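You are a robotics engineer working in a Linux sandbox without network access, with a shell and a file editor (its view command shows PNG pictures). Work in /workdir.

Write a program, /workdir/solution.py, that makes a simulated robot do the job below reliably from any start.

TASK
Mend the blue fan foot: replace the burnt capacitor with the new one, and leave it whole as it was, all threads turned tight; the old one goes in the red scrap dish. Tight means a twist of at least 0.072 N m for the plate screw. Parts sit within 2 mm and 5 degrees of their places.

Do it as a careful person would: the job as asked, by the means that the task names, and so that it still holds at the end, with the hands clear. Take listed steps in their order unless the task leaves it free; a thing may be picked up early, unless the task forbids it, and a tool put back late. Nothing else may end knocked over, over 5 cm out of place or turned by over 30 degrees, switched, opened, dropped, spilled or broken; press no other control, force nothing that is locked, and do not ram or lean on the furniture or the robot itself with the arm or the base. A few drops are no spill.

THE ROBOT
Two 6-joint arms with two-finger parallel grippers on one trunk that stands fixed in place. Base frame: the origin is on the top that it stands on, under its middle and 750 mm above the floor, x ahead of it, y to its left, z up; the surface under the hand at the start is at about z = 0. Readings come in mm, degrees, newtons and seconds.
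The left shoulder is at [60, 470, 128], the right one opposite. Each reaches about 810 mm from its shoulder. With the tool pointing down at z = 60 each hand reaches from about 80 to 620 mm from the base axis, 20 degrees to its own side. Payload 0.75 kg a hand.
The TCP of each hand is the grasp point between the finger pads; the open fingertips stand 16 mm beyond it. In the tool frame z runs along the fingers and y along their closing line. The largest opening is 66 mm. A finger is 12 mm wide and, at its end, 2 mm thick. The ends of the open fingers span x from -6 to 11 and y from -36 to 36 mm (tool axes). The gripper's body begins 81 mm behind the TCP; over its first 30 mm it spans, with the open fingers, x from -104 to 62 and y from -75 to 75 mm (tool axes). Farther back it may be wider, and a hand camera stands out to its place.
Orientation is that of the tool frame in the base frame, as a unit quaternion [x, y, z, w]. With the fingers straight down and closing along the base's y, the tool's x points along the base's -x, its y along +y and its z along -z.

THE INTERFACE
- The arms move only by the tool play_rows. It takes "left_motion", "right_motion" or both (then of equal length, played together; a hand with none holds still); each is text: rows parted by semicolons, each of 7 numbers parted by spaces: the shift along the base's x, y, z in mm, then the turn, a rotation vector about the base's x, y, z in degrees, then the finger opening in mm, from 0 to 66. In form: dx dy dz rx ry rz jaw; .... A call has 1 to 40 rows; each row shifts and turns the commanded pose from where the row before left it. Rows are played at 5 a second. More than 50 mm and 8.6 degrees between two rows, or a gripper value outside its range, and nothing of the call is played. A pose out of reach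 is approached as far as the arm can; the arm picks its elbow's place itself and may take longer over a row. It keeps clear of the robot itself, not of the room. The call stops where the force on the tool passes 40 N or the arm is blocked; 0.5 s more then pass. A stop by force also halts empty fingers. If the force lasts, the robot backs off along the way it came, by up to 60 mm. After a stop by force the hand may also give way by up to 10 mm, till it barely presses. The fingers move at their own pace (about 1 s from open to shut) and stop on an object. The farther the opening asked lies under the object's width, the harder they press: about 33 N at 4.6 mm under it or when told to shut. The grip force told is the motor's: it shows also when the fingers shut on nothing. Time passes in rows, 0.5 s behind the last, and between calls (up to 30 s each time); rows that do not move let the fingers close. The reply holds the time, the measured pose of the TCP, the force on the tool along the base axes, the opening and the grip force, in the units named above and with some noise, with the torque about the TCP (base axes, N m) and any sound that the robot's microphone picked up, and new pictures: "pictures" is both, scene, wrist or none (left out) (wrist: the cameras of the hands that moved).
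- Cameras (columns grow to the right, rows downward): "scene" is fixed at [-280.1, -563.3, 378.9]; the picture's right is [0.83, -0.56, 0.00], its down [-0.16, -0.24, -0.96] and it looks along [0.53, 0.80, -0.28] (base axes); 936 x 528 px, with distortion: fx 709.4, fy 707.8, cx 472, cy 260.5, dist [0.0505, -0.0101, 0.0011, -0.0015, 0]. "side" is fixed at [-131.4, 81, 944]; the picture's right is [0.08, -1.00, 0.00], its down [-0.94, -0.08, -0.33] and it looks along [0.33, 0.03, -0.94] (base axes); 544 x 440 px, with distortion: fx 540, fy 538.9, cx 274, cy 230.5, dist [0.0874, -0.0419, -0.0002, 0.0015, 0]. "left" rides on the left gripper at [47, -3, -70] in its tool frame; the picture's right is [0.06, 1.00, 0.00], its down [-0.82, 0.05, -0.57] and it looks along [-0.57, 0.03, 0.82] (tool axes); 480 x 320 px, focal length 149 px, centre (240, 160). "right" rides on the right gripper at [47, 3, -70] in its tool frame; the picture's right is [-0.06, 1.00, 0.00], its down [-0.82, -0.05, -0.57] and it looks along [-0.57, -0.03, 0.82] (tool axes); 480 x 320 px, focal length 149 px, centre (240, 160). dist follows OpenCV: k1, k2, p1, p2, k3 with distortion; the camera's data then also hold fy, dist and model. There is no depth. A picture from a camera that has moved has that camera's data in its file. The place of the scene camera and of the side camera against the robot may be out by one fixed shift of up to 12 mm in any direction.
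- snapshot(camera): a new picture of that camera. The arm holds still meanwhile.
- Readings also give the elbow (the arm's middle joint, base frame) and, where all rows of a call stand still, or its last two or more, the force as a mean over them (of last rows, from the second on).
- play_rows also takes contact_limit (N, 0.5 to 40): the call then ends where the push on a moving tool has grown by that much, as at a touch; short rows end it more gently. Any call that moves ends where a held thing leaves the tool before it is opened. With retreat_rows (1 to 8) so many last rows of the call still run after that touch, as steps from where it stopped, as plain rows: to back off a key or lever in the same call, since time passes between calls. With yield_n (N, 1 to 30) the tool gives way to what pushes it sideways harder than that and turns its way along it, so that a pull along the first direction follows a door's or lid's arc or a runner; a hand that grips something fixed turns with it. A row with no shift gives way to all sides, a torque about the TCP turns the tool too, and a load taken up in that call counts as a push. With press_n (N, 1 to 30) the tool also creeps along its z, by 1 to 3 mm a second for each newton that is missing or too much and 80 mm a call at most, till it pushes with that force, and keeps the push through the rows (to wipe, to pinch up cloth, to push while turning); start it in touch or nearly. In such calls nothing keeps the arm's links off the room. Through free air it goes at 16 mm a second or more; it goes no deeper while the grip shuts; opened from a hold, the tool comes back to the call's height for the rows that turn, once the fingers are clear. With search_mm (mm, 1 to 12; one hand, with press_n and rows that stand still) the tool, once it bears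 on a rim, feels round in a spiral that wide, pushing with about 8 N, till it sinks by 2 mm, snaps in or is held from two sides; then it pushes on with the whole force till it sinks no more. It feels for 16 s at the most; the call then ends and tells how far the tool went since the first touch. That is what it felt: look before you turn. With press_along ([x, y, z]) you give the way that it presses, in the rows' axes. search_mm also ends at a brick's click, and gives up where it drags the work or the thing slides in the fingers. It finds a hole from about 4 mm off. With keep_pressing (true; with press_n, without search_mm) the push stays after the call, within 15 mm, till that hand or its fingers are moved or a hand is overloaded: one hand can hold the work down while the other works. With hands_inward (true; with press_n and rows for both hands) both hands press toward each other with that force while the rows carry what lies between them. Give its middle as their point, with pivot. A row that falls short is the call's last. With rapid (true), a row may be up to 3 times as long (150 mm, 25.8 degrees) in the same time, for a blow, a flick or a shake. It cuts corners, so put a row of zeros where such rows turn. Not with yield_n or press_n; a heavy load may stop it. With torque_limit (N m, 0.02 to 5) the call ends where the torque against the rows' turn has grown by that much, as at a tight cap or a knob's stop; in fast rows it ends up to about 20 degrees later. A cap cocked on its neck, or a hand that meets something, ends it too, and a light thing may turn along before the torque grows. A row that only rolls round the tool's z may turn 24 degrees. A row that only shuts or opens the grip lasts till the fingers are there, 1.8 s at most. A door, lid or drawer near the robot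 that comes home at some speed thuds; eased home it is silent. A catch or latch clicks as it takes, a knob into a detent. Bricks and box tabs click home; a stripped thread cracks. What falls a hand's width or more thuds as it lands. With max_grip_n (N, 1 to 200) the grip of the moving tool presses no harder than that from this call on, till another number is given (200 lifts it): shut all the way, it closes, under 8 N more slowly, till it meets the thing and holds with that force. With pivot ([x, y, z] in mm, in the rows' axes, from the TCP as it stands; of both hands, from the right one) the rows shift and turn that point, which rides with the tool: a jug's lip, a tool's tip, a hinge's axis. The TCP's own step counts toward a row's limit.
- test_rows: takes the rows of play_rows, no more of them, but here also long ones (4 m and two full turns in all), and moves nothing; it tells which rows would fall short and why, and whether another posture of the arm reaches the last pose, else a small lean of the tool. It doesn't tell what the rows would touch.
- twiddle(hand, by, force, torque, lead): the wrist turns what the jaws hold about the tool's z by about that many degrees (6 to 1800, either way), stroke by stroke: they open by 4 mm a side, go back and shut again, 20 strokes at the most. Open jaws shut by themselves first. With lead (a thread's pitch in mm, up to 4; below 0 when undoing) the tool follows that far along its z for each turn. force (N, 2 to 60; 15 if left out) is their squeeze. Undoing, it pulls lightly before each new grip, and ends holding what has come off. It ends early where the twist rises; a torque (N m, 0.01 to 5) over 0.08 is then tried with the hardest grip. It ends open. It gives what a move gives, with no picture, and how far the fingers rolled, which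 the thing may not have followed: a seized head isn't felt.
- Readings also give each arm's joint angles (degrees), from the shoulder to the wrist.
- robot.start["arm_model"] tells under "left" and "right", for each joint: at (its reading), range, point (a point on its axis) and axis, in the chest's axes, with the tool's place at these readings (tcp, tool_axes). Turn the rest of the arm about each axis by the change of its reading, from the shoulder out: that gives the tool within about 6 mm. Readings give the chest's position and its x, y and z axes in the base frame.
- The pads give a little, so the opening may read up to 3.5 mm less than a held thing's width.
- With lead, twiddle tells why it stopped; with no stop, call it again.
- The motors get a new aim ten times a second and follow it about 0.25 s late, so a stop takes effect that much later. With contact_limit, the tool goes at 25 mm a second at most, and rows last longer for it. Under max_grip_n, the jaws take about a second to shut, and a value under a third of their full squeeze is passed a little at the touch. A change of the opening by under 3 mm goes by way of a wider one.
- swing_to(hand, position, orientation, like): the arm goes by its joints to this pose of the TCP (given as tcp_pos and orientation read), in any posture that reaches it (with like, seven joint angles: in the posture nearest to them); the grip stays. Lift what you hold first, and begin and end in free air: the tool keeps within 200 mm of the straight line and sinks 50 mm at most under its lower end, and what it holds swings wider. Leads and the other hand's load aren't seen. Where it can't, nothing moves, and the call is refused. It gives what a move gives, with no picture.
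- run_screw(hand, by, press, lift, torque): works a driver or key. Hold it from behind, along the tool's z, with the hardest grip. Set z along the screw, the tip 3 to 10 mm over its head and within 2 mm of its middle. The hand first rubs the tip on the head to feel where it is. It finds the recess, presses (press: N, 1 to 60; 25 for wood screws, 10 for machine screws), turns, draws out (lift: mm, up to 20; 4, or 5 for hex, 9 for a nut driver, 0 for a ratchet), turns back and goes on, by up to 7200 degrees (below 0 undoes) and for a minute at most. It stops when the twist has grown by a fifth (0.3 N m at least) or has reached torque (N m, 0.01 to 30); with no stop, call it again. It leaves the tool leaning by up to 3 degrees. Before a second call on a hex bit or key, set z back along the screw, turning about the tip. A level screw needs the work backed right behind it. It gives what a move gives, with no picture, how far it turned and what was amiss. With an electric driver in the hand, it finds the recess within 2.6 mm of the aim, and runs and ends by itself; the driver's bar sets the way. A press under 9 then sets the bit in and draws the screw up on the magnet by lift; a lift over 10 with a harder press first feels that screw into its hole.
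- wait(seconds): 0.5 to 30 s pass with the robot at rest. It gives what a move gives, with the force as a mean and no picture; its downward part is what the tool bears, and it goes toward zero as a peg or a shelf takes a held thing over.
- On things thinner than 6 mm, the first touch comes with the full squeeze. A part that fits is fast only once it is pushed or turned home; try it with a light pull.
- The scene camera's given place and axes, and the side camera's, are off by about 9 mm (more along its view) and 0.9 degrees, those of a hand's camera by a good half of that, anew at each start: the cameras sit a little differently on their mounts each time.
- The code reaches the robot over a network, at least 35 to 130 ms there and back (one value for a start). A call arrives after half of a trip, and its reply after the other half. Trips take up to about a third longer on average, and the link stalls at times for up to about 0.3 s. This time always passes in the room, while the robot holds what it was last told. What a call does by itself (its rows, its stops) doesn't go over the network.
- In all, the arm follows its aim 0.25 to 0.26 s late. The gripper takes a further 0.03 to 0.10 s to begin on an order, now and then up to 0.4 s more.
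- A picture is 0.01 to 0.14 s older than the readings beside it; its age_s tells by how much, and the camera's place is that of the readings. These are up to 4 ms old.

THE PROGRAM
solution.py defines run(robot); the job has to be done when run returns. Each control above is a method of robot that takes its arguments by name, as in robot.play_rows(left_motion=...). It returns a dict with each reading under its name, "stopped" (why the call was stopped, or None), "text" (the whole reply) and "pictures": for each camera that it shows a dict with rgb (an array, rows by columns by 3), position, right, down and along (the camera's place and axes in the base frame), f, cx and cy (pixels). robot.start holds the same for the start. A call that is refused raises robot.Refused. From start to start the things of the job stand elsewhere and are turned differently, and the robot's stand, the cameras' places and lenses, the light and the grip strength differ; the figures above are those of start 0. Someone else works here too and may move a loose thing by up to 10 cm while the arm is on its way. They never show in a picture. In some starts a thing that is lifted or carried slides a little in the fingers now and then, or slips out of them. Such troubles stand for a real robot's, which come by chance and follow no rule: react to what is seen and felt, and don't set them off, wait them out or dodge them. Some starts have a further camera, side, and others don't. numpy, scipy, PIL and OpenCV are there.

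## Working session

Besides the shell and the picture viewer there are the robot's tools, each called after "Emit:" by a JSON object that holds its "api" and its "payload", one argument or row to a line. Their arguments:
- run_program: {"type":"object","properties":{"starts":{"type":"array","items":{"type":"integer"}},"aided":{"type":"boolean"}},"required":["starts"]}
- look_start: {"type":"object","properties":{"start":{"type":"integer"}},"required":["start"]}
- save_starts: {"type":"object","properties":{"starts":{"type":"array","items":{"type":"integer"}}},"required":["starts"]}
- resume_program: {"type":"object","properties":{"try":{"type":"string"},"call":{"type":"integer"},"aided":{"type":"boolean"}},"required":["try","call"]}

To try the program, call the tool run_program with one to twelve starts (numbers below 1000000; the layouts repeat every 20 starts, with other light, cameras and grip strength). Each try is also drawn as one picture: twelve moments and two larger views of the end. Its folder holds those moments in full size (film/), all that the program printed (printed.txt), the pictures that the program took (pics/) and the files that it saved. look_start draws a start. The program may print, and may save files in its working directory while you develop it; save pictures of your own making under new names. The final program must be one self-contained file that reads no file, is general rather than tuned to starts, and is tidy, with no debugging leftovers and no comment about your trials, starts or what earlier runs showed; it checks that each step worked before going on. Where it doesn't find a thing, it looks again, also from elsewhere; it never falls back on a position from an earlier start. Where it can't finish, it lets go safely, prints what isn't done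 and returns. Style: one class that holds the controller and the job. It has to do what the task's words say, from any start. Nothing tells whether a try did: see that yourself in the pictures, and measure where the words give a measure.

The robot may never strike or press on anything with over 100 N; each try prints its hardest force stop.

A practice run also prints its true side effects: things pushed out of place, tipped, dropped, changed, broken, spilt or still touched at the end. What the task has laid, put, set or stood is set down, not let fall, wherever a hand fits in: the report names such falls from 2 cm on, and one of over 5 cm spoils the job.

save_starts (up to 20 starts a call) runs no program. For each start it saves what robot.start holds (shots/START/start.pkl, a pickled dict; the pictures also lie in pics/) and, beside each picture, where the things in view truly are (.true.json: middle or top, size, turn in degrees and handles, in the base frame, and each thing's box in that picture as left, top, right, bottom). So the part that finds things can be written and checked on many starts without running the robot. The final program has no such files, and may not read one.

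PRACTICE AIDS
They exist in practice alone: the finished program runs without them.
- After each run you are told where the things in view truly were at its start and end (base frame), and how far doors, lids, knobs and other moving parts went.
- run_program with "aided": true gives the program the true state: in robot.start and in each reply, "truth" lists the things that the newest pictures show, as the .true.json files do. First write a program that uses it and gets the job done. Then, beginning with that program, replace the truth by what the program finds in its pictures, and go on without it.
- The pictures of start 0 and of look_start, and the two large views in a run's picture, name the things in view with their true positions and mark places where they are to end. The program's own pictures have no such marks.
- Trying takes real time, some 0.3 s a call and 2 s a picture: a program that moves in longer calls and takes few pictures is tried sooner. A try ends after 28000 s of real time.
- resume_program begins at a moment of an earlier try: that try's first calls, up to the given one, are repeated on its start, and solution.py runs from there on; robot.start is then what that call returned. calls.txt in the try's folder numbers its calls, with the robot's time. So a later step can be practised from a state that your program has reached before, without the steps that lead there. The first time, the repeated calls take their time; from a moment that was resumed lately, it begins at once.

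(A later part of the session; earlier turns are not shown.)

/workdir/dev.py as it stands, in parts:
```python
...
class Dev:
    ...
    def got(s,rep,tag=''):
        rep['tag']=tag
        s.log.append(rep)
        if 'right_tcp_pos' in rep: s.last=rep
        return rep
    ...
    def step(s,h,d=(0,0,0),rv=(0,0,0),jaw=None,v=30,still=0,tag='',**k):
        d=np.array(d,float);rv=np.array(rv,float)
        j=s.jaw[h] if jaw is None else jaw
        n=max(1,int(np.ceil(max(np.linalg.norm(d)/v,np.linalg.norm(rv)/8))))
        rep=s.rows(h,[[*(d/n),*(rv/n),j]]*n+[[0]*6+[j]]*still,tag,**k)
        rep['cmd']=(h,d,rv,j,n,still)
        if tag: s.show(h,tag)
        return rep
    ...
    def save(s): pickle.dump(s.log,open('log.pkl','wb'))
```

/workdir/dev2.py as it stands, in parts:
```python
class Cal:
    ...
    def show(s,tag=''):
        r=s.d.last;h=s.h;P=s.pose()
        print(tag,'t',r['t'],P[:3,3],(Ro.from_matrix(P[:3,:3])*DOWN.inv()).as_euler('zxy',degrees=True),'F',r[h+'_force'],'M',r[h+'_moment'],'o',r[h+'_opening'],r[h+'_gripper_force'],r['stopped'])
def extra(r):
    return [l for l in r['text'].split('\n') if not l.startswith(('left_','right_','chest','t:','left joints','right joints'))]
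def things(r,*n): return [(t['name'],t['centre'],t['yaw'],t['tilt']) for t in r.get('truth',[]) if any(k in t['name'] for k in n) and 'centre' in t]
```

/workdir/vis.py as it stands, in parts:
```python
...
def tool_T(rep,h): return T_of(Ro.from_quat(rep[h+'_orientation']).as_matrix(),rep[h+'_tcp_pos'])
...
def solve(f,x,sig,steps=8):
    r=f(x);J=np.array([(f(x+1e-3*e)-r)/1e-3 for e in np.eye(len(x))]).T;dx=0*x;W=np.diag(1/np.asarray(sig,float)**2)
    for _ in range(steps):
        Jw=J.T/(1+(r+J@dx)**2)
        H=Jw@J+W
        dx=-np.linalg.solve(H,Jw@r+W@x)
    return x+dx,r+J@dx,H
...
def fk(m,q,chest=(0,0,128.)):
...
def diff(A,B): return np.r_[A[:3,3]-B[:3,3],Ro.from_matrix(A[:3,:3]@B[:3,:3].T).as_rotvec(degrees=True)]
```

```bash
cd /workdir; cat > tmp/a6.py <<'E'
import sys;sys.path.insert(0,'.')
from vis import *
import pickle
np.set_printoptions(precision=2,suppress=True,linewidth=160,floatmode='fixed')
L=pickle.load(open('runs/006_start0/log.pkl','rb'));m=L[0]['arm_model']['right']
i0=[i for i,r in enumerate(L) if 'pulse' in r][0]
J=fk(m,L[i0-1]['right_joint angles'])[1];T0=tool_T(L[i0-1],'right')
for r in L[i0-1:i0+36]:
    e=diff(tool_T(r,'right'),T0)
    tau=np.degrees(J[:3]).T@r['right_force']/1000+J[3:].T@r['right_moment']
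    print(r.get('pulse'),np.linalg.solve(J,e),tau)
E
python3 tmp/a6.py; tail -8 runs/006_start0/calls.txt
cat > exp5.py <<'E'
def run(robot):
    d=Dev(robot)
    try:
        h='right'
        print(robot.start.keys())
        c=Cal(d,h);c.M,c.F,c.x,c.H,c.b=pickle.load(open('/workdir/runs/006_start0/cal.pkl','rb'))
        d.step(h,jaw=20,still=2);c.show()
        for i in range(6): d.got(robot.wait(seconds=.5));c.show('w')
        for i in range(8): d.step(h,(0,0,-1.2),still=3);c.show()
        r=d.step(h,jaw=0,still=4,pictures='wrist');c.show('shut')
        for k in range(2):
            r=d.got(robot.twiddle(hand=h,by=-200,force=40,lead=-0.7));c.show('tw');print(extra(r))
            r=d.step(h,pictures='wrist');print(things(r,'plate screw'))
    finally:
        d.save()
E
cat vis.py dev.py dev2.py exp5.py > solution.py
```

```text
None [-0.00 -0.00 -0.00  0.00 -0.00 -0.00] [ 0.02 -0.11 -1.48 -0.00 -1.11  0.04]
(0, 1.5) [ 0.49 -0.22  0.41 -0.11 -0.13  0.12] [ 0.08  0.03 -1.39  0.05 -1.11  0.03]
(0, -1.5) [-0.04 -0.26  0.50 -0.11 -0.18  0.08] [-0.18  0.21 -0.63 -0.20 -0.61 -0.05]
(0, 1.0) [ 0.66 -0.26  0.41 -0.00  0.11 -0.06] [-0.04  0.26 -0.13  0.01 -0.25  0.03]
(0, -1.0) [-0.12 -0.32  0.46 -0.05 -0.24  0.14] [ 0.02  0.11 -0.40 -0.01 -0.34 -0.02]
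(0, 0.6) [ 0.51 -0.34  0.43 -0.06 -0.19  0.04] [ 0.33 -0.45 -1.32  0.14 -0.83  0.04]
(0, -0.6) [-0.13 -0.34  0.39 -0.05 -0.16  0.13] [ 0.14 -0.13 -0.96  0.01 -0.73 -0.02]
(1, 1.5) [-0.10 -0.39  0.52 -0.05 -0.23 -0.00] [-0.11  0.03 -0.82 -0.04 -0.65  0.02]
(1, -1.5) [-0.08 -1.71  0.62 -0.05 -0.29  0.01] [-0.10 -0.21 -0.03 -0.05  0.06 -0.03]
(1, 1.0) [-0.04 -1.04  0.82 -0.11  0.02  0.07] [0.41 0.43 0.63 0.20 0.29 0.03]
(1, -1.0) [-0.05 -1.25  0.68  0.00 -0.45  0.03] [ 0.22 -0.74 -0.81  0.05 -0.29 -0.00]
(1, 0.6) [-0.01 -0.93  0.31 -0.10  0.41  0.01] [0.33 0.77 1.24 0.09 0.60 0.02]
(1, -0.6) [-0.01 -0.95 -0.06 -0.10  0.04  0.01] [-0.52 -0.42 -0.74 -0.24 -0.39 -0.01]
(2, 1.5) [ 0.02 -0.96  0.57 -0.11  0.19  0.13] [-0.10  0.72  1.17 -0.03  0.57 -0.04]
(2, -1.5) [-0.01 -0.95  0.21 -0.05 -0.13  0.08] [ 0.07 -0.48 -0.63  0.04 -0.23 -0.01]
(2, 1.0) [ 0.05 -1.02  0.66 -0.11  0.15  0.15] [-0.35  0.56  1.07 -0.15  0.56 -0.06]
(2, -1.0) [ 0.05 -0.98  0.12 -0.11 -0.12  0.16] [ 0.34 -0.75 -1.09  0.11 -0.52 -0.02]
(2, 0.6) [ 0.03 -0.93  0.59 -0.21  0.19  0.17] [-0.01  0.52  1.05  0.01  0.57  0.02]
(2, -0.6) [ 0.04 -0.94  0.29 -0.16 -0.17  0.16] [ 0.15 -0.64 -1.04  0.08 -0.53  0.03]
(3, 1.5) [ 0.05 -0.98  0.42  0.16 -0.16  0.01] [-0.24 -0.50 -1.16 -0.07 -0.67  0.01]
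(3, -1.5) [ 0.10 -0.92  0.34 -0.27 -0.19  0.09] [-0.29 -0.22 -0.66 -0.15 -0.38 -0.03]
(3, 1.0) [ 0.06 -0.92  0.32  0.11 -0.22  0.03] [-0.43 -0.87 -1.03 -0.12 -0.41  0.03]
(3, -1.0) [ 0.04 -0.88  0.31 -0.11  0.11 -0.02] [ 0.21  0.24  0.03  0.08 -0.08  0.03]
(3, 0.6) [ 0.08 -0.95  0.40  0.11  0.24  0.04] [0.01 0.20 0.50 0.03 0.27 0.00]
(3, -0.6) [ 0.07 -0.95  0.39 -0.21  0.41 -0.13] [-0.13  0.69  1.03 -0.14  0.46 -0.08]
(4, 1.5) [ 0.08 -1.03  0.50  0.00  0.27 -0.16] [-0.07  0.31  0.39  0.01  0.19 -0.02]
(4, -1.5) [ 0.12 -0.96  0.37 -0.16 -0.23 -0.08] [ 0.37  0.25 -0.12  0.15 -0.25 -0.02]
(4, 1.0) [ 0.10 -1.01  0.47 -0.16  0.23 -0.11] [ 0.32 -0.28 -0.06  0.09  0.08 -0.04]
(4, -1.0) [ 0.15 -1.06  0.46 -0.16 -0.22  0.10] [-0.18 -0.25 -0.36 -0.06 -0.18  0.01]
(4, 0.6) [ 0.10 -1.08  0.57 -0.21 -0.16 -0.09] [-0.21 -0.23 -0.14 -0.09  0.01  0.01]
(4, -0.6) [ 0.14 -1.01  0.47 -0.16 -0.28 -0.06] [-0.37 -0.36 -0.46 -0.16 -0.21  0.02]
(5, 1.5) [ 0.11 -0.96  0.35  0.11  0.31  0.32] [ 0.35  0.08  0.85  0.13  0.60 -0.02]
(5, -1.5) [ 0.11 -1.00  0.30  0.11  0.39 -0.65] [-0.24  0.20  0.44 -0.18  0.26 -0.05]
(5, 1.0) [ 0.12 -0.97  0.22  0.11  0.44  0.17] [0.33 0.43 0.66 0.13 0.34 0.01]
(5, -1.0) [ 0.10 -1.00  0.27  0.22  0.37 -0.53] [ 0.13  0.33  0.71  0.03  0.41 -0.04]
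(5, 0.6) [ 0.13 -1.02  0.26 -0.21  0.34  0.26] [ 0.17  0.12  0.86  0.09  0.62 -0.02]
(5, -0.6) [ 0.11 -0.95  0.17 -0.16  0.21 -0.18] [ 0.30 -0.15 -0.24  0.07 -0.11 -0.02]
53 73.1 s play_rows
54 73.9 s play_rows
55 75.9 s play_rows
56 77.7 s play_rows
57 79.8 s twiddle
58 80.6 s play_rows
59 82.7 s twiddle
60 83.5 s play_rows
```

Emit:
{"api": "resume_program", "payload": {
  "try": "006_start0",
  "call": 54,
  "aided": true
}}

```text
start 0: the program ran to its end; ended at 101 s after 20 calls; force stops 0; side effects: none; picture: runs/007_start0/film.png
truly, at the start (base frame, mm): bottom plate middle [185.0, 30.0, 55.0], turned -90.0 degrees; new capacitor middle [141.0, -163.0, 21.0], turned 171.0 degrees; plate screw middle [130.0, 85.0, 47.0], turned -90.0 degrees; plate screw middle [240.0, 85.0, 47.0], turned -90.0 degrees; plate screw middle [130.0, -25.0, 47.0], turned -90.0 degrees; plate screw middle [240.0, -25.0, 47.0], turned -90.0 degrees; red scrap dish top [255.0, 215.0, 12.0], turned -90.0 degrees; cross screwdriver middle [255.0, -175.0, 112.0], turned 173.0 degrees; blue fan foot middle [185.0, 30.0, 30.0], turned -90.0 degrees; fan foot leaflet middle [462.0, 77.0, 133.0], turned -86.0 degrees; repair tray middle [185.0, 30.0, 42.0], turned -90.0 degrees; red scrap dish middle [255.0, 215.0, 17.0], turned -90.0 degrees
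truly, at the end (base frame, mm): bottom plate middle [185.0, 30.0, 55.0], turned -90.0 degrees; new capacitor middle [141.0, -163.0, 21.0], turned 171.0 degrees; plate screw middle [130.0, 85.0, 47.0], turned -90.0 degrees; plate screw middle [240.0, 85.0, 47.0], turned -90.0 degrees; plate screw middle [130.0, -25.0, 47.0], turned -90.0 degrees; plate screw middle [240.0, -25.0, 47.0], turned -90.0 degrees; red scrap dish top [255.0, 215.0, 12.0], turned -90.0 degrees; repair tray middle [185.0, 30.0, 42.0], turned -90.0 degrees; blue fan foot middle [185.0, 30.0, 30.0], turned -90.0 degrees; cross screwdriver middle [255.0, -175.0, 112.0], turned 173.0 degrees; fan foot leaflet middle [462.0, 77.0, 133.0], turned -86.0 degrees; red scrap dish middle [255.0, 215.0, 17.0], turned -90.0 degrees
1.4, -1.2] M [0.04, -0.01, 0.02] o 20.3 0.1 None
w t 76.2 [ 54.55 -56.73  73.34] [90.03 -0.21  0.24] F [0.0, 0.3, -1.4] M [0.0, 0.0, 0.04] o 20.3 0.1 None
w t 77.2 [ 54.65 -56.63  73.64] [90.03 -0.21  0.24] F [1.0, -0.1, -1.1] M [0.05, 0.0, 0.03] o 20.3 0.1 None
w t 78.3 [ 54.54 -56.53  74.02] [89.87 -0.14  0.31] F [0.0, 1.1, -1.3] M [0.09, -0.04, 0.02] o 20.3 0.2 None
w t 79.4 [ 54.64 -56.43  74.22] [89.87 -0.14  0.31] F [0.4, 0.1, -1.2] M [0.06, -0.01, 0.03] o 20.3 0.1 None
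w t 80.5 [ 54.74 -56.33  74.52] [89.87 -0.14  0.31] F [0.8, 1.7, -1.3] M [0.01, 0.05, 0.03] o 20.3 0.1 None
w t 81.6 [ 54.94 -56.33  74.52] [89.87 -0.14  0.31] F [-0.2, 0.0, 0.2] M [0.03, 0.0, 0.01] o 20.3 0.0 None
 t 83.0 [ 55.14 -56.03  74.72] [89.87 -0.05  0.23] F [-0.2, 1.1, -0.4] M [-0.05, 0.0, 0.01] o 20.3 0.0 None
 t 84.3 [ 55.45 -55.33  74.8 ] [89.87  0.19  0.14] F [0.2, 0.7, 0.0] M [-0.01, 0.01, 0.03] o 20.3 0.0 None
 t 85.7 [ 55.76 -54.94  74.78] [89.86  0.35 -0.03] F [0.2, 2.1, 0.0] M [0.0, 0.02, 0.02] o 20.3 0.1 None
 t 87.1 [ 55.87 -54.44  74.56] [89.86  0.42  0.04] F [1.3, 2.2, 0.1] M [0.0, 0.06, 0.01] o 20.3 0.1 None
 t 88.5 [ 55.77 -55.14  73.27] [89.85  0.42  0.04] F [0.9, 2.4, 0.0] M [-0.02, 0.01, 0.02] o 20.3 0.1 None
 t 89.9 [ 56.08 -54.64  73.04] [89.85  0.66 -0.05] F [1.3, 2.3, 0.5] M [-0.02, 0.0, 0.03] o 20.3 0.0 None
 t 91.3 [ 55.69 -55.24  71.34] [89.85  0.5  -0.06] F [0.9, 2.1, 0.7] M [0.01, 0.03, 0.0] o 20.3 0.0 None
 t 92.7 [ 55.9  -54.84  71.13] [89.84  0.74 -0.14] F [0.0, 0.8, 0.8] M [-0.02, 0.04, -0.02] o 20.3 0.1 None
shut t 94.7 [ 56.21 -54.75  69.81] [89.83  0.9  -0.15] F [0.2, 2.0, 0.3] M [-0.01, 0.01, 0.01] o 0.0 23.6 None
tw t 96.8 [ 56.3  -54.94  69.61] [89.67  0.9  -0.15] F [0.8, 1.2, -0.8] M [-0.03, 0.01, 0.02] o 0.0 23.0 the jaws are shut, and hold nothing
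['fingers rolled: 0.0', 'strokes: 0', 'stopped: the jaws are shut, and hold nothing']
[('plate screw', [130.0, 85.0, 47.0], -90.0, 0), ('plate screw', [240.0, 85.0, 47.0], -90.0, 0), ('plate screw', [130.0, -25.0, 47.0], -90.0, 0), ('plate screw', [240.0, -25.0, 47.0], -90.0, 0)]
tw t 99.8 [ 56.3  -55.24  69.42] [89.83  0.9  -0.14] F [1.4, 1.4, 1.7] M [-0.04, 0.0, 0.07] o 0.0 23.3 the jaws are shut, and hold nothing
['fingers rolled: 0.0', 'strokes: 0', 'stopped: the jaws are shut, and hold nothing']
[('plate screw', [130.0, 85.0, 47.0], -90.0, 0), ('plate screw', [240.0, 85.0, 47.0], -90.0, 0), ('plate screw', [130.0, -25.0, 47.0], -90.0, 0), ('plate screw', [240.0, -25.0, 47.0], -90.0, 0)]
```

```bash
cd /workdir; head -14 runs/007*/printed.txt | cut -c1-600
```

```text
dict_keys(['stopped', 'text', 't', 'left_tcp_pos', 'left_orientation', 'left_force', 'left_moment', 'left_opening', 'left_gripper_force', 'left_joint angles', 'left_elbow', 'right_tcp_pos', 'right_orientation', 'right_force', 'right_moment', 'right_opening', 'right_gripper_force', 'right_joint angles', 'right_elbow', "right joints allow a turn about the tool's z of", 'chest position', 'chest axes', 'truth', 'pictures', 'arm_model'])
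 t 75.1 [ 54.45 -56.83  73.14] [90.03 -0.37  0.23] F [-0.5, -1.4, -1.2] M [0.04, -0.01, 0.02] o 20.3 0.1 None
w t 76.2 [ 54.55 -56.73  73.34] [90.03 -0.21  0.24] F [0.0, 0.3, -1.4] M [0.0, 0.0, 0.04] o 20.3 0.1 None
w t 77.2 [ 54.65 -56.63  73.64] [90.03 -0.21  0.24] F [1.0, -0.1, -1.1] M [0.05, 0.0, 0.03] o 20.3 0.1 None
w t 78.3 [ 54.54 -56.53  74.02] [89.87 -0.14  0.31] F [0.0, 1.1, -1.3] M [0.09, -0.04, 0.02] o 20.3 0.2 None
w t 79.4 [ 54.64 -56.43  74.22] [89.87 -0.14  0.31] F [0.4, 0.1, -1.2] M [0.06, -0.01, 0.03] o 20.3 0.1 None
w t 80.5 [ 54.74 -56.33  74.52] [89.87 -0.14  0.31] F [0.8, 1.7, -1.3] M [0.01, 0.05, 0.03] o 20.3 0.1 None
w t 81.6 [ 54.94 -56.33  74.52] [89.87 -0.14  0.31] F [-0.2, 0.0, 0.2] M [0.03, 0.0, 0.01] o 20.3 0.0 None
 t 83.0 [ 55.14 -56.03  74.72] [89.87 -0.05  0.23] F [-0.2, 1.1, -0.4] M [-0.05, 0.0, 0.01] o 20.3 0.0 None
 t 84.3 [ 55.45 -55.33  74.8 ] [89.87  0.19  0.14] F [0.2, 0.7, 0.0] M [-0.01, 0.01, 0.03] o 20.3 0.0 None
 t 85.7 [ 55.76 -54.94  74.78] [89.86  0.35 -0.03] F [0.2, 2.1, 0.0] M [0.0, 0.02, 0.02] o 20.3 0.1 None
 t 87.1 [ 55.87 -54.44  74.56] [89.86  0.42  0.04] F [1.3, 2.2, 0.1] M [0.0, 0.06, 0.01] o 20.3 0.1 None
 t 88.5 [ 55.77 -55.14  73.27] [89.85  0.42  0.04] F [0.9, 2.4, 0.0] M [-0.02, 0.01, 0.02] o 20.3 0.1 None
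 t 89.9 [ 56.08 -54.64  73.04] [89.85  0.66 -0.05] F [1.3, 2.3, 0.5] M [-0.02, 0.0, 0.03] o 20.3 0.0 None
```

```bash
cd /workdir; python3 - <<'E'
s=open('exp5.py').read()
s=s.replace("        print(robot.start.keys())\n","").replace("        for i in range(6): d.got(robot.wait(seconds=.5));c.show('w')\n","").replace("range(8): d.step(h,(0,0,-1.2)","range(7): d.step(h,(0,0,-1.5)")
open('exp5.py','w').write(s)
E
cat vis.py dev.py dev2.py exp5.py > solution.py; tail -7 runs/007_start0/calls.txt
```

```text
68 91.3 s play_rows
69 92.7 s play_rows
70 94.7 s play_rows
71 96.8 s twiddle
72 97.6 s play_rows
73 99.8 s twiddle
74 100.6 s play_rows
```

Emit:
{"api": "resume_program", "payload": {
  "try": "007_start0",
  "call": 69,
  "aided": true
}}

```text
start 0: the program ran to its end; ended at 153 s after 13 calls; force stops 0; side effects: rp screw4 is still touched; picture: runs/008_start0/film.png
truly, at the start (base frame, mm): bottom plate middle [185.0, 30.0, 55.0], turned -90.0 degrees; new capacitor middle [141.0, -163.0, 21.0], turned 171.0 degrees; plate screw middle [130.0, 85.0, 47.0], turned -90.0 degrees; plate screw middle [240.0, 85.0, 47.0], turned -90.0 degrees; plate screw middle [130.0, -25.0, 47.0], turned -90.0 degrees; plate screw middle [240.0, -25.0, 47.0], turned -90.0 degrees; red scrap dish top [255.0, 215.0, 12.0], turned -90.0 degrees; cross screwdriver middle [255.0, -175.0, 112.0], turned 173.0 degrees; blue fan foot middle [185.0, 30.0, 30.0], turned -90.0 degrees; fan foot leaflet middle [462.0, 77.0, 133.0], turned -86.0 degrees; repair tray middle [185.0, 30.0, 42.0], turned -90.0 degrees; red scrap dish middle [255.0, 215.0, 17.0], turned -90.0 degrees
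truly, at the end (base frame, mm): bottom plate middle [185.0, 29.0, 55.0], turned -90.0 degrees; new capacitor middle [141.0, -163.0, 21.0], turned 171.0 degrees; plate screw middle [131.0, 84.0, 47.0], turned -90.0 degrees; plate screw middle [241.0, 84.0, 47.0], turned -90.0 degrees; plate screw middle [130.0, -26.0, 47.0], turned -90.0 degrees; plate screw middle [240.0, -26.0, 48.0], turned -53.0 degrees; red scrap dish top [255.0, 215.0, 12.0], turned -90.0 degrees; repair tray middle [185.0, 30.0, 42.0], turned -90.0 degrees; blue fan foot middle [185.0, 29.0, 30.0], turned -90.0 degrees; cross screwdriver middle [256.0, -175.0, 112.0], turned 175.0 degrees; fan foot leaflet middle [462.0, 77.0, 133.0], turned -86.0 degrees; red scrap dish middle [255.0, 215.0, 17.0], turned -90.0 degrees
 t 93.9 [ 56.1  -55.14  71.13] [89.84  0.74 -0.14] F [0.1, 0.2, 0.6] M [-0.02, 0.02, 0.0] o 20.3 0.1 None
 t 95.3 [ 56.3  -54.85  70.92] [89.76  0.82 -0.06] F [0.3, 1.3, 0.4] M [-0.06, 0.03, 0.02] o 20.3 0.1 None
 t 96.7 [ 56.51 -54.85  69.42] [89.67  0.9  -0.15] F [0.9, 1.3, 1.1] M [-0.05, 0.03, 0.03] o 20.3 0.1 None
 t 98.1 [ 56.51 -54.94  69.02] [89.67  0.9  -0.15] F [0.5, 2.0, 0.6] M [0.03, -0.02, 0.03] o 20.3 0.2 None
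 t 99.5 [ 56.72 -54.25  68.7 ] [89.66  1.14 -0.24] F [0.7, -0.3, 1.3] M [-0.01, 0.0, 0.02] o 20.3 0.1 None
 t 100.9 [ 56.63 -53.85  68.08] [89.74  1.3  -0.25] F [0.2, 1.0, 0.8] M [-0.01, 0.02, 0.03] o 20.3 0.0 None
 t 102.3 [ 56.73 -53.85  66.89] [89.66  1.14 -0.25] F [0.7, -0.4, 1.5] M [-0.04, 0.02, 0.05] o 20.3 0.0 None
 t 103.7 [ 56.94 -53.55  65.68] [89.65  1.22 -0.33] F [0.0, 0.1, 1.3] M [-0.03, 0.02, 0.0] o 20.3 0.1 None
shut t 105.5 [ 55.07 -52.77  65.27] [89.65  1.29 -0.43] F [0.3, 1.4, 6.9] M [-0.14, 0.12, 0.02] o 7.8 33.6 None
tw t 128.2 [ 54.11 -57.39  65.93] [109.08   1.81   0.47] F [0.4, 0.2, -0.1] M [-0.04, -0.01, -0.05] o 14.9 0.1 None
['fingers rolled: -200.0', 'strokes: 3']
[('plate screw', [131.0, 84.0, 47.0], -90.0, 0), ('plate screw', [241.0, 84.0, 47.0], -90.0, 0), ('plate screw', [130.0, -26.0, 47.0], -90.0, 0), ('plate screw', [240.0, -26.0, 47.0], 108.0, 0)]
tw t 151.9 [ 54.29 -59.52  65.65] [128.14   2.52   0.96] F [0.1, -0.3, 0.3] M [-0.02, -0.01, -0.02] o 14.9 0.1 None
['fingers rolled: -200.0', 'strokes: 3']
[('plate screw', [131.0, 84.0, 47.0], -90.0, 0), ('plate screw', [241.0, 84.0, 47.0], -90.0, 0), ('plate screw', [130.0, -26.0, 47.0], -90.0, 0), ('plate screw', [240.0, -26.0, 48.0], -53.0, 0)]
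```

```bash
cd /workdir; mkdir -p src; cat > src/00_head.py <<'E'
"""Replace the capacitor in the blue fan foot.

All places are in the work frame: its origin lies on the table under the middle
of the foot, its axes run along the foot's sides. Each hand learns how its joint
readings map to that frame from what its own camera sees of the foot's rim.
Lengths are in mm, angles in degrees.
"""
from types import SimpleNamespace

import cv2
import numpy as np
from scipy import ndimage
from scipy.spatial.transform import Rotation

# The parts.
MAT_Z, RIM_Z, PLATE_Z, RIB_Z = 8.0, 52.0, 51.0, 61.0
SCREW_AT, HEAD_HEIGHT, PITCH = 55.0, 3.1, 0.7
CAPACITOR = np.array([37.0, 15.0, 25.0])

# The hand: straight edges and the outline of one finger, with y counted from its pad.
TIP = 15.0
FINGER_EDGES = np.array([
    [[13.96, 23.03, -33.42], [4.12, 0.76, 16.3]], [[7.81, 0.1, 14.7], [-1.74, -0.07, 14.99]],
    [[-4.75, -0.28, 17.22], [-29.81, 6.75, -52.09]], [[-0.15, 6.1, -20.23], [5.86, 6.07, -43.11]],
    [[6.33, 6.37, -44.49], [15.35, 7.59, -54.1]], [[14.85, 7.69, -56.49], [3.68, 7.55, -56.57]]])
FINGER_OUTLINE = np.array([[5, 0, 16], [-4, 0, 16], [-35, 7, -66], [-35, 7, -85],
                           [-35, 300, -85], [14, 300, -33], [14, 23, -33]], float)
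JOINT_FRICTION = np.array([0.28, 0.4, 0.3, 0.15, 0.25, 0.35])
POSE_SCATTER = np.array([0.3, 0.3, 0.3, 0.1, 0.1, 0.1])


def frame(position=(0, 0, 0), turn=(0, 0, 0)):
    """A 4 x 4 pose from a position and a rotation vector."""
    pose = np.eye(4)
    pose[:3, :3] = cv2.Rodrigues(np.radians(np.array(turn, float)))[0]
    pose[:3, 3] = position
    return pose


def upright(position, yaw):
    """The tool pointing down, with its camera looking toward yaw."""
    return frame(position, (0, 0, yaw)) @ frame(turn=(0, 180, 0))


def nudge(pose, step):
    """The pose shifted and turned by six numbers given in the outer axes."""
    moved = frame(turn=step[3:6]) @ pose
    moved[:3, 3] = pose[:3, 3] + step[:3]
    return moved


def gap(goal, pose):
    """The step that nudges pose to goal."""
    turn = Rotation.from_matrix(goal[:3, :3] @ pose[:3, :3].T).as_rotvec(degrees=True)
    return np.r_[goal[:3, 3] - pose[:3, 3], turn]


def place(pose, points):
    return np.asarray(points, float) @ pose[:3, :3].T + pose[:3, 3]


def wrap(angle, period=360.0):
    return (angle + period / 2) % period - period / 2


def rounded_square(half, radius, z, step=3.0):
    """Points on a level square with round corners, and their outward normals."""
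    flat = half - radius
    side = np.linspace(-flat, flat, int(2 * flat / step))
    arc = np.linspace(0, np.pi / 2, int(radius * np.pi / 2 / step) + 2)[1:-1]
    normals = np.vstack([np.tile([1.0, 0, 0], (len(side), 1)), np.c_[np.cos(arc), np.sin(arc), 0 * arc]])
    points = radius * normals + [flat, 0, z]
    points[:, 1] += np.r_[side, np.full(len(arc), flat)]
    turns = [frame(turn=(0, 0, a)) for a in (0, 90, 180, 270)]
    return np.vstack([place(t, points) for t in turns]), np.vstack([place(t, normals) for t in turns])


def robust_step(residuals, x, prior):
    """One Gauss-Newton step with Cauchy weights; prior is the information that holds x at zero."""
    r = residuals(x)
    jac = np.array([(residuals(x + 1e-3 * e) - r) / 1e-3 for e in np.eye(len(x))]).T
    dx = np.zeros(len(x))
    for _ in range(8):
        weighted = jac.T / (1 + (r + jac @ dx) ** 2)
        information = weighted @ jac + prior
        dx = -np.linalg.solve(information, weighted @ r + prior @ x)
    return x + dx, r + jac @ dx, information


def project(view, camera, points):
    local = (np.asarray(points, float) - camera[:3, 3]) @ camera[:3, :3]
    return view.centre + view.f * local[..., :2] / np.maximum(local[..., 2:], 1e-3)


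def back_project(view, camera, pixels, z):
    flat = (np.asarray(pixels, float) - view.centre) / view.f
    rays = np.concatenate([flat, np.ones(flat.shape[:-1] + (1,))], -1) @ camera[:3, :3].T
    return camera[:3, 3] + rays * (z - camera[2, 3]) / np.minimum(rays[..., 2:], -1e-3)


def sample(image, pixels):
    return ndimage.map_coordinates(image, [pixels[..., 1], pixels[..., 0]], order=1, mode="nearest")


def edge_pixels(view, camera, points, tangents):
    """Where points of an edge fall in the picture, and the edge's unit normals there."""
    pixels = project(view, camera, points)
    along = project(view, camera, points + 0.1 * tangents) - pixels
    along /= np.linalg.norm(along, axis=1, keepdims=True) + 1e-12
    return pixels, np.c_[along[:, 1], -along[:, 0]]


def find_edges(image, pixels, normals, reach):
    """The steepest rise of the image within reach along each normal: its place and its slope."""
    steps = np.arange(-reach - 1, reach + 1.01, 0.25)
    line = pixels[:, None] + steps[:, None] * normals[:, None]
    aside = np.c_[-normals[:, 1], normals[:, 0]][:, None]
    profile = sum(sample(image, line + k * aside) for k in (-1, 0, 1)) / 3
    slope = 4 * ndimage.gaussian_filter1d(profile, 2.5, axis=1, order=1, mode="nearest")
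    row = np.arange(len(pixels))
    at = np.argmax((slope * np.exp(-0.5 * (steps / reach) ** 2))[:, 4:-4], axis=1) + 4
    for _ in range(3):
        at = at + (slope[row, at + 1] > slope[row, at]) - 1 * (slope[row, at - 1] > slope[row, at])
    before, peak, after = slope[row, at - 1], slope[row, at], slope[row, at + 1]
    offset = steps[at] + 0.125 * np.clip((before - after) / np.minimum(before - 2 * peak + after, -1e-9), -2, 2)
    return pixels + offset[:, None] * normals, np.where(abs(offset) < reach, peak, 0)


class FanFootRepair:
    """The controller of both arms, and the job."""

    def __init__(self, robot):
        self.robot = robot
        self.reply = robot.start
        self.right = self.make_arm("right", -1)
        self.left = self.make_arm("left", 1)

E
cat > src/10_arm.py <<'E'
    # ------------------------------------------------------------------ the arms

    def make_arm(self, name, side):
        model = self.robot.start["arm_model"][name]
        chest = np.array(self.robot.start["chest position"], float)
        axes = np.array(model["axis"], float)
        real = np.linalg.norm(axes, axis=1) > 0.5
        tool, mount = frame(chest + model["tcp"]), frame((47.2, -2.8 * side, -70.9))
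        tool[:3, :3] = Rotation.from_matrix(np.array(model["tool_axes"]).T).as_matrix()
        mount[:3, :3] = Rotation.from_euler("ZXZ", [-90 - 3.45 * side, 35.1, 180], degrees=True).as_matrix()
        arm = SimpleNamespace(
            name=name, side=side, real=real, tool=tool, mount=mount,
            axes=axes[real] / np.linalg.norm(axes[real], axis=1, keepdims=True),
            points=np.array(model["point"])[real] + chest, rest=np.array(model["at"])[real],
            limits=np.array(model["range"])[real], jaw=66.0,
            # What to add to the six joint readings, and then to the position, to reach the work frame.
            offsets=np.zeros(9), doubt=np.diag([4, 0.4, 0.4, 3, 3, 4, 60, 60, 2.0]) ** 2,
            # For each joint: how far it rests from its command, and the half width of its friction band.
            lag=np.c_[np.zeros(6), JOINT_FRICTION], lag_doubt=np.tile(np.diag([0.3, 0.1]) ** 2, (6, 1, 1)))
        self.read(arm)
        arm.command = self.forward(arm, arm.joints)[0]
        return arm

    @staticmethod
    def forward(arm, joints):
        """The tool's pose at these joint angles, and how it changes with each of them."""
        pose, axes, points = np.eye(4), [], []
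        for axis, point, angle in zip(arm.axes, arm.points, joints - arm.rest):
            axes.append(pose[:3, :3] @ axis)
            points.append(place(pose, point))
            link = frame(turn=axis * angle)
            link[:3, 3] = point - link[:3, :3] @ point
            pose = pose @ link
        pose = pose @ arm.tool
        return pose, np.c_[np.radians(np.cross(axes, pose[:3, 3] - points)), axes].T

    def inverse(self, arm, goal, joints):
        """The joint angles for a pose, found from nearby ones; None if it is out of reach."""
        for _ in range(30):
            pose, jac = self.forward(arm, joints)
            miss = gap(goal, pose)
            if np.abs(miss).max() < 0.004:
                within = (joints > arm.limits[:, 0] + 1) & (joints < arm.limits[:, 1] - 1)
                return joints if within.all() else None
            step = np.linalg.solve(jac.T @ jac + 1e-4 * np.eye(6), jac.T @ miss)
            joints = joints + step * min(1.0, 15 / np.abs(step).max())
        return None

    def read(self, arm):
        """Take over the last reply; the tool's pose refines the rounded joint readings."""
        joints = np.array(self.reply[arm.name + "_joint angles"], float)[arm.real]
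        told = frame(self.reply[arm.name + "_tcp_pos"])
        told[:3, :3] = Rotation.from_quat(self.reply[arm.name + "_orientation"]).as_matrix()
        pose, jac = self.forward(arm, joints)
        arm.joints = joints + np.linalg.solve(jac.T @ jac + 2 * np.eye(6), jac.T @ gap(told, pose))
        arm.opening = self.reply[arm.name + "_opening"]
        arm.force = np.array(self.reply[arm.name + "_force"], float)
        arm.moment = np.array(self.reply[arm.name + "_moment"], float)

    def pose(self, arm):
        """Where the tool is in the work frame."""
        return frame(arm.offsets[6:]) @ self.forward(arm, arm.joints + arm.offsets[:6])[0]

    def joints_for(self, arm, goal, near):
        """The joint readings at which the tool has this pose in the work frame, or None."""
        joints = self.inverse(arm, frame(-arm.offsets[6:]) @ goal, near + arm.offsets[:6])
        return None if joints is None else joints - arm.offsets[:6]

    def play(self, arm, rows, **options):
        """Play rows of (step, opening) and keep track of the command; False if the robot stopped."""
        for first in range(0, len(rows), 40):
            batch = rows[first:first + 40]
            text = "; ".join(" ".join(f"{v:.4f}" for v in (*step, jaw)) for step, jaw in batch)
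            self.reply = self.robot.play_rows(**{arm.name + "_motion": text}, **options)
            self.read(self.left)
            self.read(self.right)
            for step, arm.jaw in batch:
                arm.command = nudge(arm.command, step)
            if self.reply["stopped"]:
                arm.command = self.forward(arm, arm.joints)[0]
                arm.lag[:, 0] = 0
                arm.lag_doubt[:, 0, 0] += 0.3 ** 2
                return False
        return True

    def rows_through(self, arm, commands, jaw):
        """Rows that lead the command through these sets of joint angles."""
        rows, last = [], arm.command
        for joints in commands:
            pose = self.forward(arm, joints)[0]
            step = gap(pose, last)
            parts = int(max(np.linalg.norm(step[:3]) / 48, np.linalg.norm(step[3:]) / 8.4)) + 1
            rows += [(step / parts, jaw)] * parts
            last = pose
        return rows

    def move(self, arm, goal, speed=30.0, jaw=None, learn=True):
        """Go straight to a pose. Each joint's command leads by its friction, and drops that lead at the end."""
        start, before = self.pose(arm), arm.joints
        way = gap(goal, start)
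        count = int(max(np.linalg.norm(way[:3]) / speed, np.linalg.norm(way[3:]) / 7)) + 1
        shares = np.arange(1.0, count + 1)
        if np.abs(way).max() / count > 3:
            shares = np.r_[0.3, shares[:-1], count - 0.4, count - 0.12, count]
        path, signs, commands = [before], np.zeros(6), []
        for share in shares / count:
            path.append(self.joints_for(arm, nudge(start, share * way), path[-1]))
            if path[-1] is None:
                raise RuntimeError(f"a pose is out of the {arm.name} arm's reach")
            change = path[-1] - path[-2]
            signs = np.where(abs(change) > 0.02 / len(shares), np.sign(change), signs)
            commands.append(path[-1] + arm.lag[:, 0] + signs * arm.lag[:, 1])
        peak = commands[-1]
        commands += [peak, peak, path[-1] + arm.lag[:, 0]]
        if not self.play(arm, self.rows_through(arm, commands, arm.jaw if jaw is None else jaw)):
            return False
        length = np.linalg.norm(way)
        arm.lag_doubt[:, 0, 0] += (0.02 + 0.001 * length) ** 2
        arm.lag_doubt[:, 1, 1] += 0.01 ** 2
        for joint in np.flatnonzero(signs) if learn else ():
            self.learn_lag(arm, joint, signs[joint], peak[joint] - arm.joints[joint], 0.04 + 0.002 * length)
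        return True

    @staticmethod
    def learn_lag(arm, joint, sign, lag, noise):
        row, doubt = np.array([1.0, sign]), arm.lag_doubt[joint]
        gain = doubt @ row / (row @ doubt @ row + noise ** 2)
        arm.lag[joint] += gain * np.clip(lag - row @ arm.lag[joint], -0.8, 0.8)
        arm.lag[joint] = np.clip(arm.lag[joint], [-3, 0], [3, 1])
        doubt -= np.outer(gain, row @ doubt)

    def settle(self, arm, goal, within=0.5, tries=8, **options):
        """Move, and correct until the readings agree with the goal; False if they never do."""
        for _ in range(tries):
            if not self.move(arm, goal, **options):
                return False
            miss = gap(goal, self.pose(arm))
            if np.linalg.norm(miss[:3]) < within and np.linalg.norm(miss[3:]) < within:
                return True
        return False

    def set_jaw(self, arm, jaw, **options):
        return self.play(arm, [(np.zeros(6), jaw)] * 2, **options)

E
cat > src/20_sight.py <<'E'
    # ------------------------------------------------------------------ sight

    def picture(self, arm):
        """A picture of the hand's camera, with the fingers masked and the colours balanced."""
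        shot = self.robot.snapshot(camera=arm.name)["pictures"][arm.name]
        rgb = shot["rgb"].astype(np.float32)
        view = SimpleNamespace(f=shot["f"], centre=np.array([shot["cx"], shot["cy"]]) - 0.5, opening=arm.opening,
                               light=rgb @ np.float32([0.299, 0.587, 0.114]), camera=self.pose(arm) @ arm.mount)
        fingers = np.zeros(view.light.shape, np.uint8)
        for side in (-1, 1):
            outline = project(view, arm.mount, (FINGER_OUTLINE + [0, arm.opening / 2, 0]) * [1, side, 1])
            cv2.fillPoly(fingers, [np.round(outline).astype(np.int32)], 1)
        view.free = np.pad(1 - cv2.dilate(fingers, np.ones((5, 5)))[3:-3, 3:-3], 3).astype(np.float32)
        core = cv2.erode(fingers, np.ones((9, 9))) > 0
        black = rgb[core & (view.light <= np.percentile(view.light[core], 70))].mean(0)
        colours = cv2.blur(rgb, (3, 3))[(view.free > 0) & (rgb.max(2) < 248)]
        ranked = colours[np.argsort(colours.sum(1))]
        white = np.median(ranked[int(0.8 * len(ranked)):int(0.97 * len(ranked))], axis=0)
        view.colour = cv2.GaussianBlur(np.maximum((rgb - black) / np.maximum(white - black, 10) * 125 + 25, 0),
                                       (0, 0), 0.7)
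        red, _, blue = cv2.split(view.colour)
        view.blue = np.clip(((blue - red) / (blue + red + 80) - 0.09) / 0.08, 0, 1) * view.free
        return view

    @staticmethod
    def finger_edges(opening):
        points, tangents = [], []
        counts = (20, 4, 30, 8, 10, 8) if opening > 40 else (20, 4, 30)
        for side in (-1, 1):
            for (first, last), count in zip(FINGER_EDGES, counts):
                margin = 0.25 if count == 4 else 0.1
                shares = np.linspace(margin, 1 - margin, count)[:, None]
                points.append((first + shares * (last - first) + [0, opening / 2, 0]) * [1, side, 1])
                tangents += [-side * (last - first) * [1, side, 1] / np.linalg.norm(last - first)] * count
        return np.vstack(points), np.array(tangents)

    def fit_mount(self, arm, views):
        """How the camera sits on the hand, from the edges of the fingers; and the share of edges that agree."""
        grid = np.arange(-21, 21.1, 1.5)
        shifts = np.stack(np.meshgrid(grid, grid, grid), -1).reshape(-1, 3)
        shifts = shifts[np.linalg.norm(shifts @ arm.mount[:3, :3] / [3, 3, 6], axis=1) < 4.5]
        edges, score = [(view, *self.finger_edges(view.opening)) for view in views], 0
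        for view, points, tangents in edges:
            normals = 3 * edge_pixels(view, arm.mount, points, tangents)[1]
            pixels, image = project(view, arm.mount, points - shifts[:, None]), np.log(view.light + 15)
            score = score + np.clip(sample(image, pixels + normals) - sample(image, pixels - normals), -0.5, 0.5).sum(1)
        x = np.r_[shifts[np.argmax(score)], 0, 0, 0]
        for reach in (6, 4, 3, 2, 2):
            seen = []
            for view, points, tangents in edges:
                pixels, normals = edge_pixels(view, nudge(arm.mount, x), points, tangents)
                found, slope = find_edges(view.light, pixels, normals, reach)
                seen.append(np.c_[points, found, normals][slope > 4])
            points, found, normals = np.split(np.vstack(seen), [3, 5], axis=1)
            x, misses, _ = robust_step(
                lambda s: ((project(views[0], nudge(arm.mount, s), points) - found) * normals).sum(1) * 6 / reach,
                x, np.diag(np.array([4, 4, 6, 0.2, 0.2, 0.2]) ** -2.0))
        return nudge(arm.mount, x), np.sum(abs(misses) < 1.5) / sum(len(e[1]) for e in edges)

    @staticmethod
    def find_foot(view):
        """Search a whole picture for the blue rim; gives the camera's rough pose in the work frame."""
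        cell, half = 3.0, 34
        x, y = np.mgrid[-half:half + 1, -half:half + 1] * cell
        kernels = {}
        for yaw in range(-16, 17, 4):
            local = abs(place(frame(turn=(0, 0, -yaw)), np.stack([x, y, 0 * x], -1))[..., :2]) - 50
            depth = np.linalg.norm(np.maximum(local, 0), axis=2) + np.minimum(local.max(2), 0) - 27.5
            ring, inside, outside = np.exp(-0.5 * (depth / 3) ** 2), abs(depth + 16) < 8, abs(depth - 18) < 7
            kernels[yaw] = np.float32(ring / ring.sum() - 0.5 * inside / inside.sum() - 0.5 * outside / outside.sum())
        x, y = np.mgrid[-30:420:cell, -330:380:cell]
        table, best = np.stack([x, y, np.full(x.shape, RIM_Z)], -1), (-np.inf, None)
        for rise, roll, pitch in np.mgrid[-10:11:10, -9:10:3, -9:10:3].reshape(3, -1).T:
            camera = nudge(view.camera, np.array([0, 0, rise, roll, pitch, 0.0]))
            pixels = project(view, camera, table).astype(np.float32)
            plan = cv2.remap(view.blue, pixels[..., 0], pixels[..., 1], cv2.INTER_LINEAR)
            for yaw, kernel in kernels.items():
                _, score, _, (j, i) = cv2.minMaxLoc(cv2.matchTemplate(plan, kernel, cv2.TM_CCORR))
                if score > best[0]:
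                    foot = frame(table[i + half, j + half] * [1, 1, 0], (0, 0, yaw))
                    best = score, np.linalg.inv(foot) @ camera
        return best[1]

    @staticmethod
    def fit_rim(view, camera, prior):
        """Fit the camera's pose to the rim. Gives the step to it, its information and the share of edges that agree."""
        outer, outward = rounded_square(80, 30, RIM_Z)
        tangents, middle, x = np.cross([0, 0, 1], outward), outer - 2.5 * outward, np.zeros(6)
        for reach in (14, 8, 4):
            guess, steps = nudge(camera, x), np.arange(-reach - 5, reach + 5.1, 0.5)
            blue = sample(view.blue, project(view, guess, middle[:, None] + steps[:, None] * outward[:, None]))
            ridge = (blue[:, 8:-12] + blue[:, 12:-8] - blue[:, :-20] - blue[:, 20:]) / 2
            found, normals = edge_pixels(view, guess, middle + steps[10 + ridge.argmax(1), None] * outward, tangents)
            good = (ridge.max(1) > 0.25) & (sample(view.free, found) > 0.99)
            x = robust_step(lambda s: ((project(view, nudge(camera, s), middle) - found) * normals).sum(1)[good]
                            * 4 / reach, x, prior)[0]
        points, off_rim = np.vstack([outer, outer - 5 * outward]), np.vstack([outward, -outward])
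        tangents, is_outer = np.vstack([tangents, tangents]), np.arange(len(points)) < len(outer)
        for reach in (2.5, 1.5, 1.5):
            guess = nudge(camera, x)
            pixels, normals = edge_pixels(view, guess, points, tangents)
            width = ((project(view, guess, points - 2.5 * off_rim) - pixels) * normals).sum(1, keepdims=True)
            normals *= np.sign(width)
            width = np.minimum(abs(width), 2.5)
            darker = sample(view.light, pixels + width * normals) < sample(view.light, pixels - 1.5 * normals)
            normals[darker & is_outer] *= -1
            found, slope = find_edges(view.light, pixels, normals, reach)
            visible = sample(view.free, pixels) > 0.99
            good = visible & (slope > 3)
            weight = (np.clip(slope / 15, 0.3, 1) * np.clip(width[:, 0] / 2, 0.3, 1))[good] * 5 / reach
            x, misses, information = robust_step(
                lambda s: ((project(view, nudge(camera, s), points) - found) * normals).sum(1)[good] * weight, x, prior)
        return x, information, np.sum(abs(misses / weight) < 0.75) / max(visible.sum(), 120)

    def look(self, arm):
        """Take a picture and correct the arm's offsets by the rim in it; view.agreed tells how well it fitted."""
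        view = self.picture(arm)
        tool = self.pose(arm)
        arm.doubt += np.diag([0.02, 0.01, 0.01, 0.02, 0.02, 0.05, 0.3, 0.3, 0.05]) ** 2
        lever = np.eye(6)
        lever[:3, 3:] = np.radians(np.cross(np.eye(3), view.camera[:3, 3] - tool[:3, 3])).T
        slopes = lever @ np.c_[self.forward(arm, arm.joints + arm.offsets[:6])[1], np.eye(6)[:, :3]]
        expected = slopes @ arm.doubt @ slopes.T + np.diag(POSE_SCATTER ** 2)
        step, information, view.agreed = self.fit_rim(view, view.camera, np.linalg.inv(expected + np.eye(6)))
        view.surprise = np.linalg.solve(lever, step)
        if view.agreed > 0.6:
            gain = arm.doubt @ slopes.T @ np.linalg.inv(expected + 6 * np.linalg.inv(information))
            arm.offsets += gain @ step
            arm.doubt -= gain @ slopes @ arm.doubt
            view.camera = self.pose(arm) @ arm.mount
        return view

E
cat > src/30_setup.py <<'E'
    # ------------------------------------------------------------------ getting ready

    def park(self, arm):
        """Draw the hand up and back to its own side."""
        here = self.pose(arm)
        shoulder = arm.points[1] + arm.offsets[6:]
        out = here[:3, 3] - shoulder
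        out = out * [1, 1, 0] * min(1.0, 440 / np.linalg.norm(out[:2]))
        here[:3, 3] = (shoulder + out) * [1, 1, 0] + [0, 0, 275]
        self.move(arm, here, 40)
        self.move(arm, upright((shoulder[0] + 130, shoulder[1] - 130 * arm.side, 275), -60 * arm.side), 40)

    def calibrate(self, arm):
        """Learn how the camera sits on the hand, and then where the foot is."""
        yaw = -90 * arm.side
        self.move(arm, upright((170, 60 * arm.side, 265), yaw), 40, jaw=30)
        views = [self.picture(arm)]
        self.move(arm, upright((175, 0, 200), yaw), 40, jaw=66)
        views.append(self.picture(arm))
        arm.mount, agreed = self.fit_mount(arm, views)
        view = self.picture(arm)
        camera = self.find_foot(view)
        step, _, found = self.fit_rim(view, camera, np.diag(np.array([10, 10, 10, 3, 3, 3]) ** -2.0))
        print('mount', agreed, 'foot', found)
        tool = nudge(camera, step) @ np.linalg.inv(arm.mount)
        arm.offsets[6:8] = gap(tool, self.pose(arm))[:2]
        for _ in range(3):
            slopes = np.c_[self.forward(arm, arm.joints + arm.offsets[:6])[1], np.eye(6)[:, :3]]
            noise = np.diag([2, 2, 2, 0.5, 0.5, 0.5]) ** 2
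            arm.offsets += arm.doubt @ slopes.T @ np.linalg.solve(slopes @ arm.doubt @ slopes.T + noise, gap(tool, self.pose(arm)))
        for spot, turn in (((0, 0, 150), 0), ((0, 10 * arm.side, 130), 80), ((40, 30 * arm.side, 125), 0), ((0, 10 * arm.side, 110), 0)):
            self.move(arm, upright(spot, yaw + turn * arm.side))
            self.look(arm)

E
cat > src/40_screws.py <<'E'
    # ------------------------------------------------------------------ the screws

    def roll_rows(self, arm, angle, jaw, pace=22.0):
        """Rows that only roll the wrist; above zero is the way that tightens."""
        count = int(abs(angle) / pace) + 1
        return [(np.r_[0, 0, 0, arm.command[:3, 2] * angle / count], jaw)] * count

E
cat > src/90_tail.py <<'E'

def run(robot):
    FanFootRepair(robot).run()
E
cat > devwrap.py <<'E'

# ---- development wrapper
import pickle, copy, time, os, traceback
np.set_printoptions(precision=2, suppress=True, linewidth=200, floatmode='fixed')
class Proxy:
    def __init__(s, robot):
        s.r=robot; s.start=robot.start; s.Refused=robot.Refused; s.log=[robot.start]; s.job=None; s.n=0; s.truth=robot.start.get('truth',[])
    def __getattr__(s, name):
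        f=getattr(s.r,name)
        def call(**k):
            if s.job is not None: s.log[-1]['state']=s.job.state()
            rep=f(**k); s.n+=1
            rec=dict(rep); rec['call']=(name,k); rec['n']=s.n; s.log.append(rec)
            if rep.get('truth'): s.truth=rep['truth']
            ex=[l for l in rep['text'].split('\n') if not l.startswith(('left_','right_','chest','t:','left joints','right joints','taken'))]
            if ex: print('  !',s.n,name,ex)
            return rep
        return call
class Dev(FanFootRepair):
    def __init__(s, robot, resume=None):
        p=Proxy(robot); super().__init__(p); p.job=s
        if resume:
            L=pickle.load(open(f'/workdir/runs/{resume[0]}/log.pkl','rb'))
            s.__dict__.update(pickle.loads([r for r in L if r.get('n')==resume[1]][0]['state'])); p.n=resume[1]; p.log[0]['n']=p.n
    def state(s): return pickle.dumps({k:v for k,v in s.__dict__.items() if k not in('robot','reply')})
    def save(s):
        s.robot.log[-1]['state']=s.state(); pickle.dump(s.robot.log,open('log.pkl','wb'))
    def show(s,arm,tag=''):
        P=s.pose(arm)
        print('#%d'%s.robot.n,tag,'t',s.reply['t'],P[:3,3],Rotation.from_matrix((P@frame(turn=(0,180,0)))[:3,:3]).as_euler('zxy',degrees=True),'F',arm.force,'Mz',arm.moment[2],'o',arm.opening)
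    def true(s,*n): return [(t['name'][:9],*t['centre'],t.get('yaw'),t.get('tilt')) for t in s.robot.truth if any(k in t['name'] for k in n) and 'centre' in t]
    def look(s,arm,*a,**k):
        v=super().look(arm,*a,**k); print('#%d'%s.robot.n,'look',arm.name,'%.2f'%v.agreed,v.surprise); return v
def run(robot):
    d=Dev(robot,globals().get('RESUME'))
    try: main(d)
    finally: d.save()
E
cat > mk.sh <<'E'
#!/bin/bash
# mk.sh [experiment file]: build solution.py
cd /workdir
cat src/*.py > core.py
if [ -n "$1" ]; then cat core.py devwrap.py $1 > solution.py; else cp core.py solution.py; fi
python3 -m py_compile solution.py; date
E
chmod +x mk.sh
cat > e.py <<'E'
def main(d):
    d.park(d.right); d.park(d.left)
    for a in (d.left,d.right):
        d.calibrate(a); print(a.offsets)
        for p in ((55,55,85),(55,55,75),(-55,55,85),(-55,55,75),(-54,55,75),(0,0,100),(0,0,90)):
            g=upright(np.array(p)*[1,a.side,1],-90*a.side); E=[]
            for i in range(6):
                d.move(a,g); E.append(np.linalg.norm(gap(g,d.pose(a))[:3]))
            d.play(a,[(np.zeros(6),66)]*15)
            print(p,np.array(E),gap(g,d.pose(a)))
        print(a.lag.T)
        if a is d.left: d.park(a)
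E
./mk.sh e.py
```

```text
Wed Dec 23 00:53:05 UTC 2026
```

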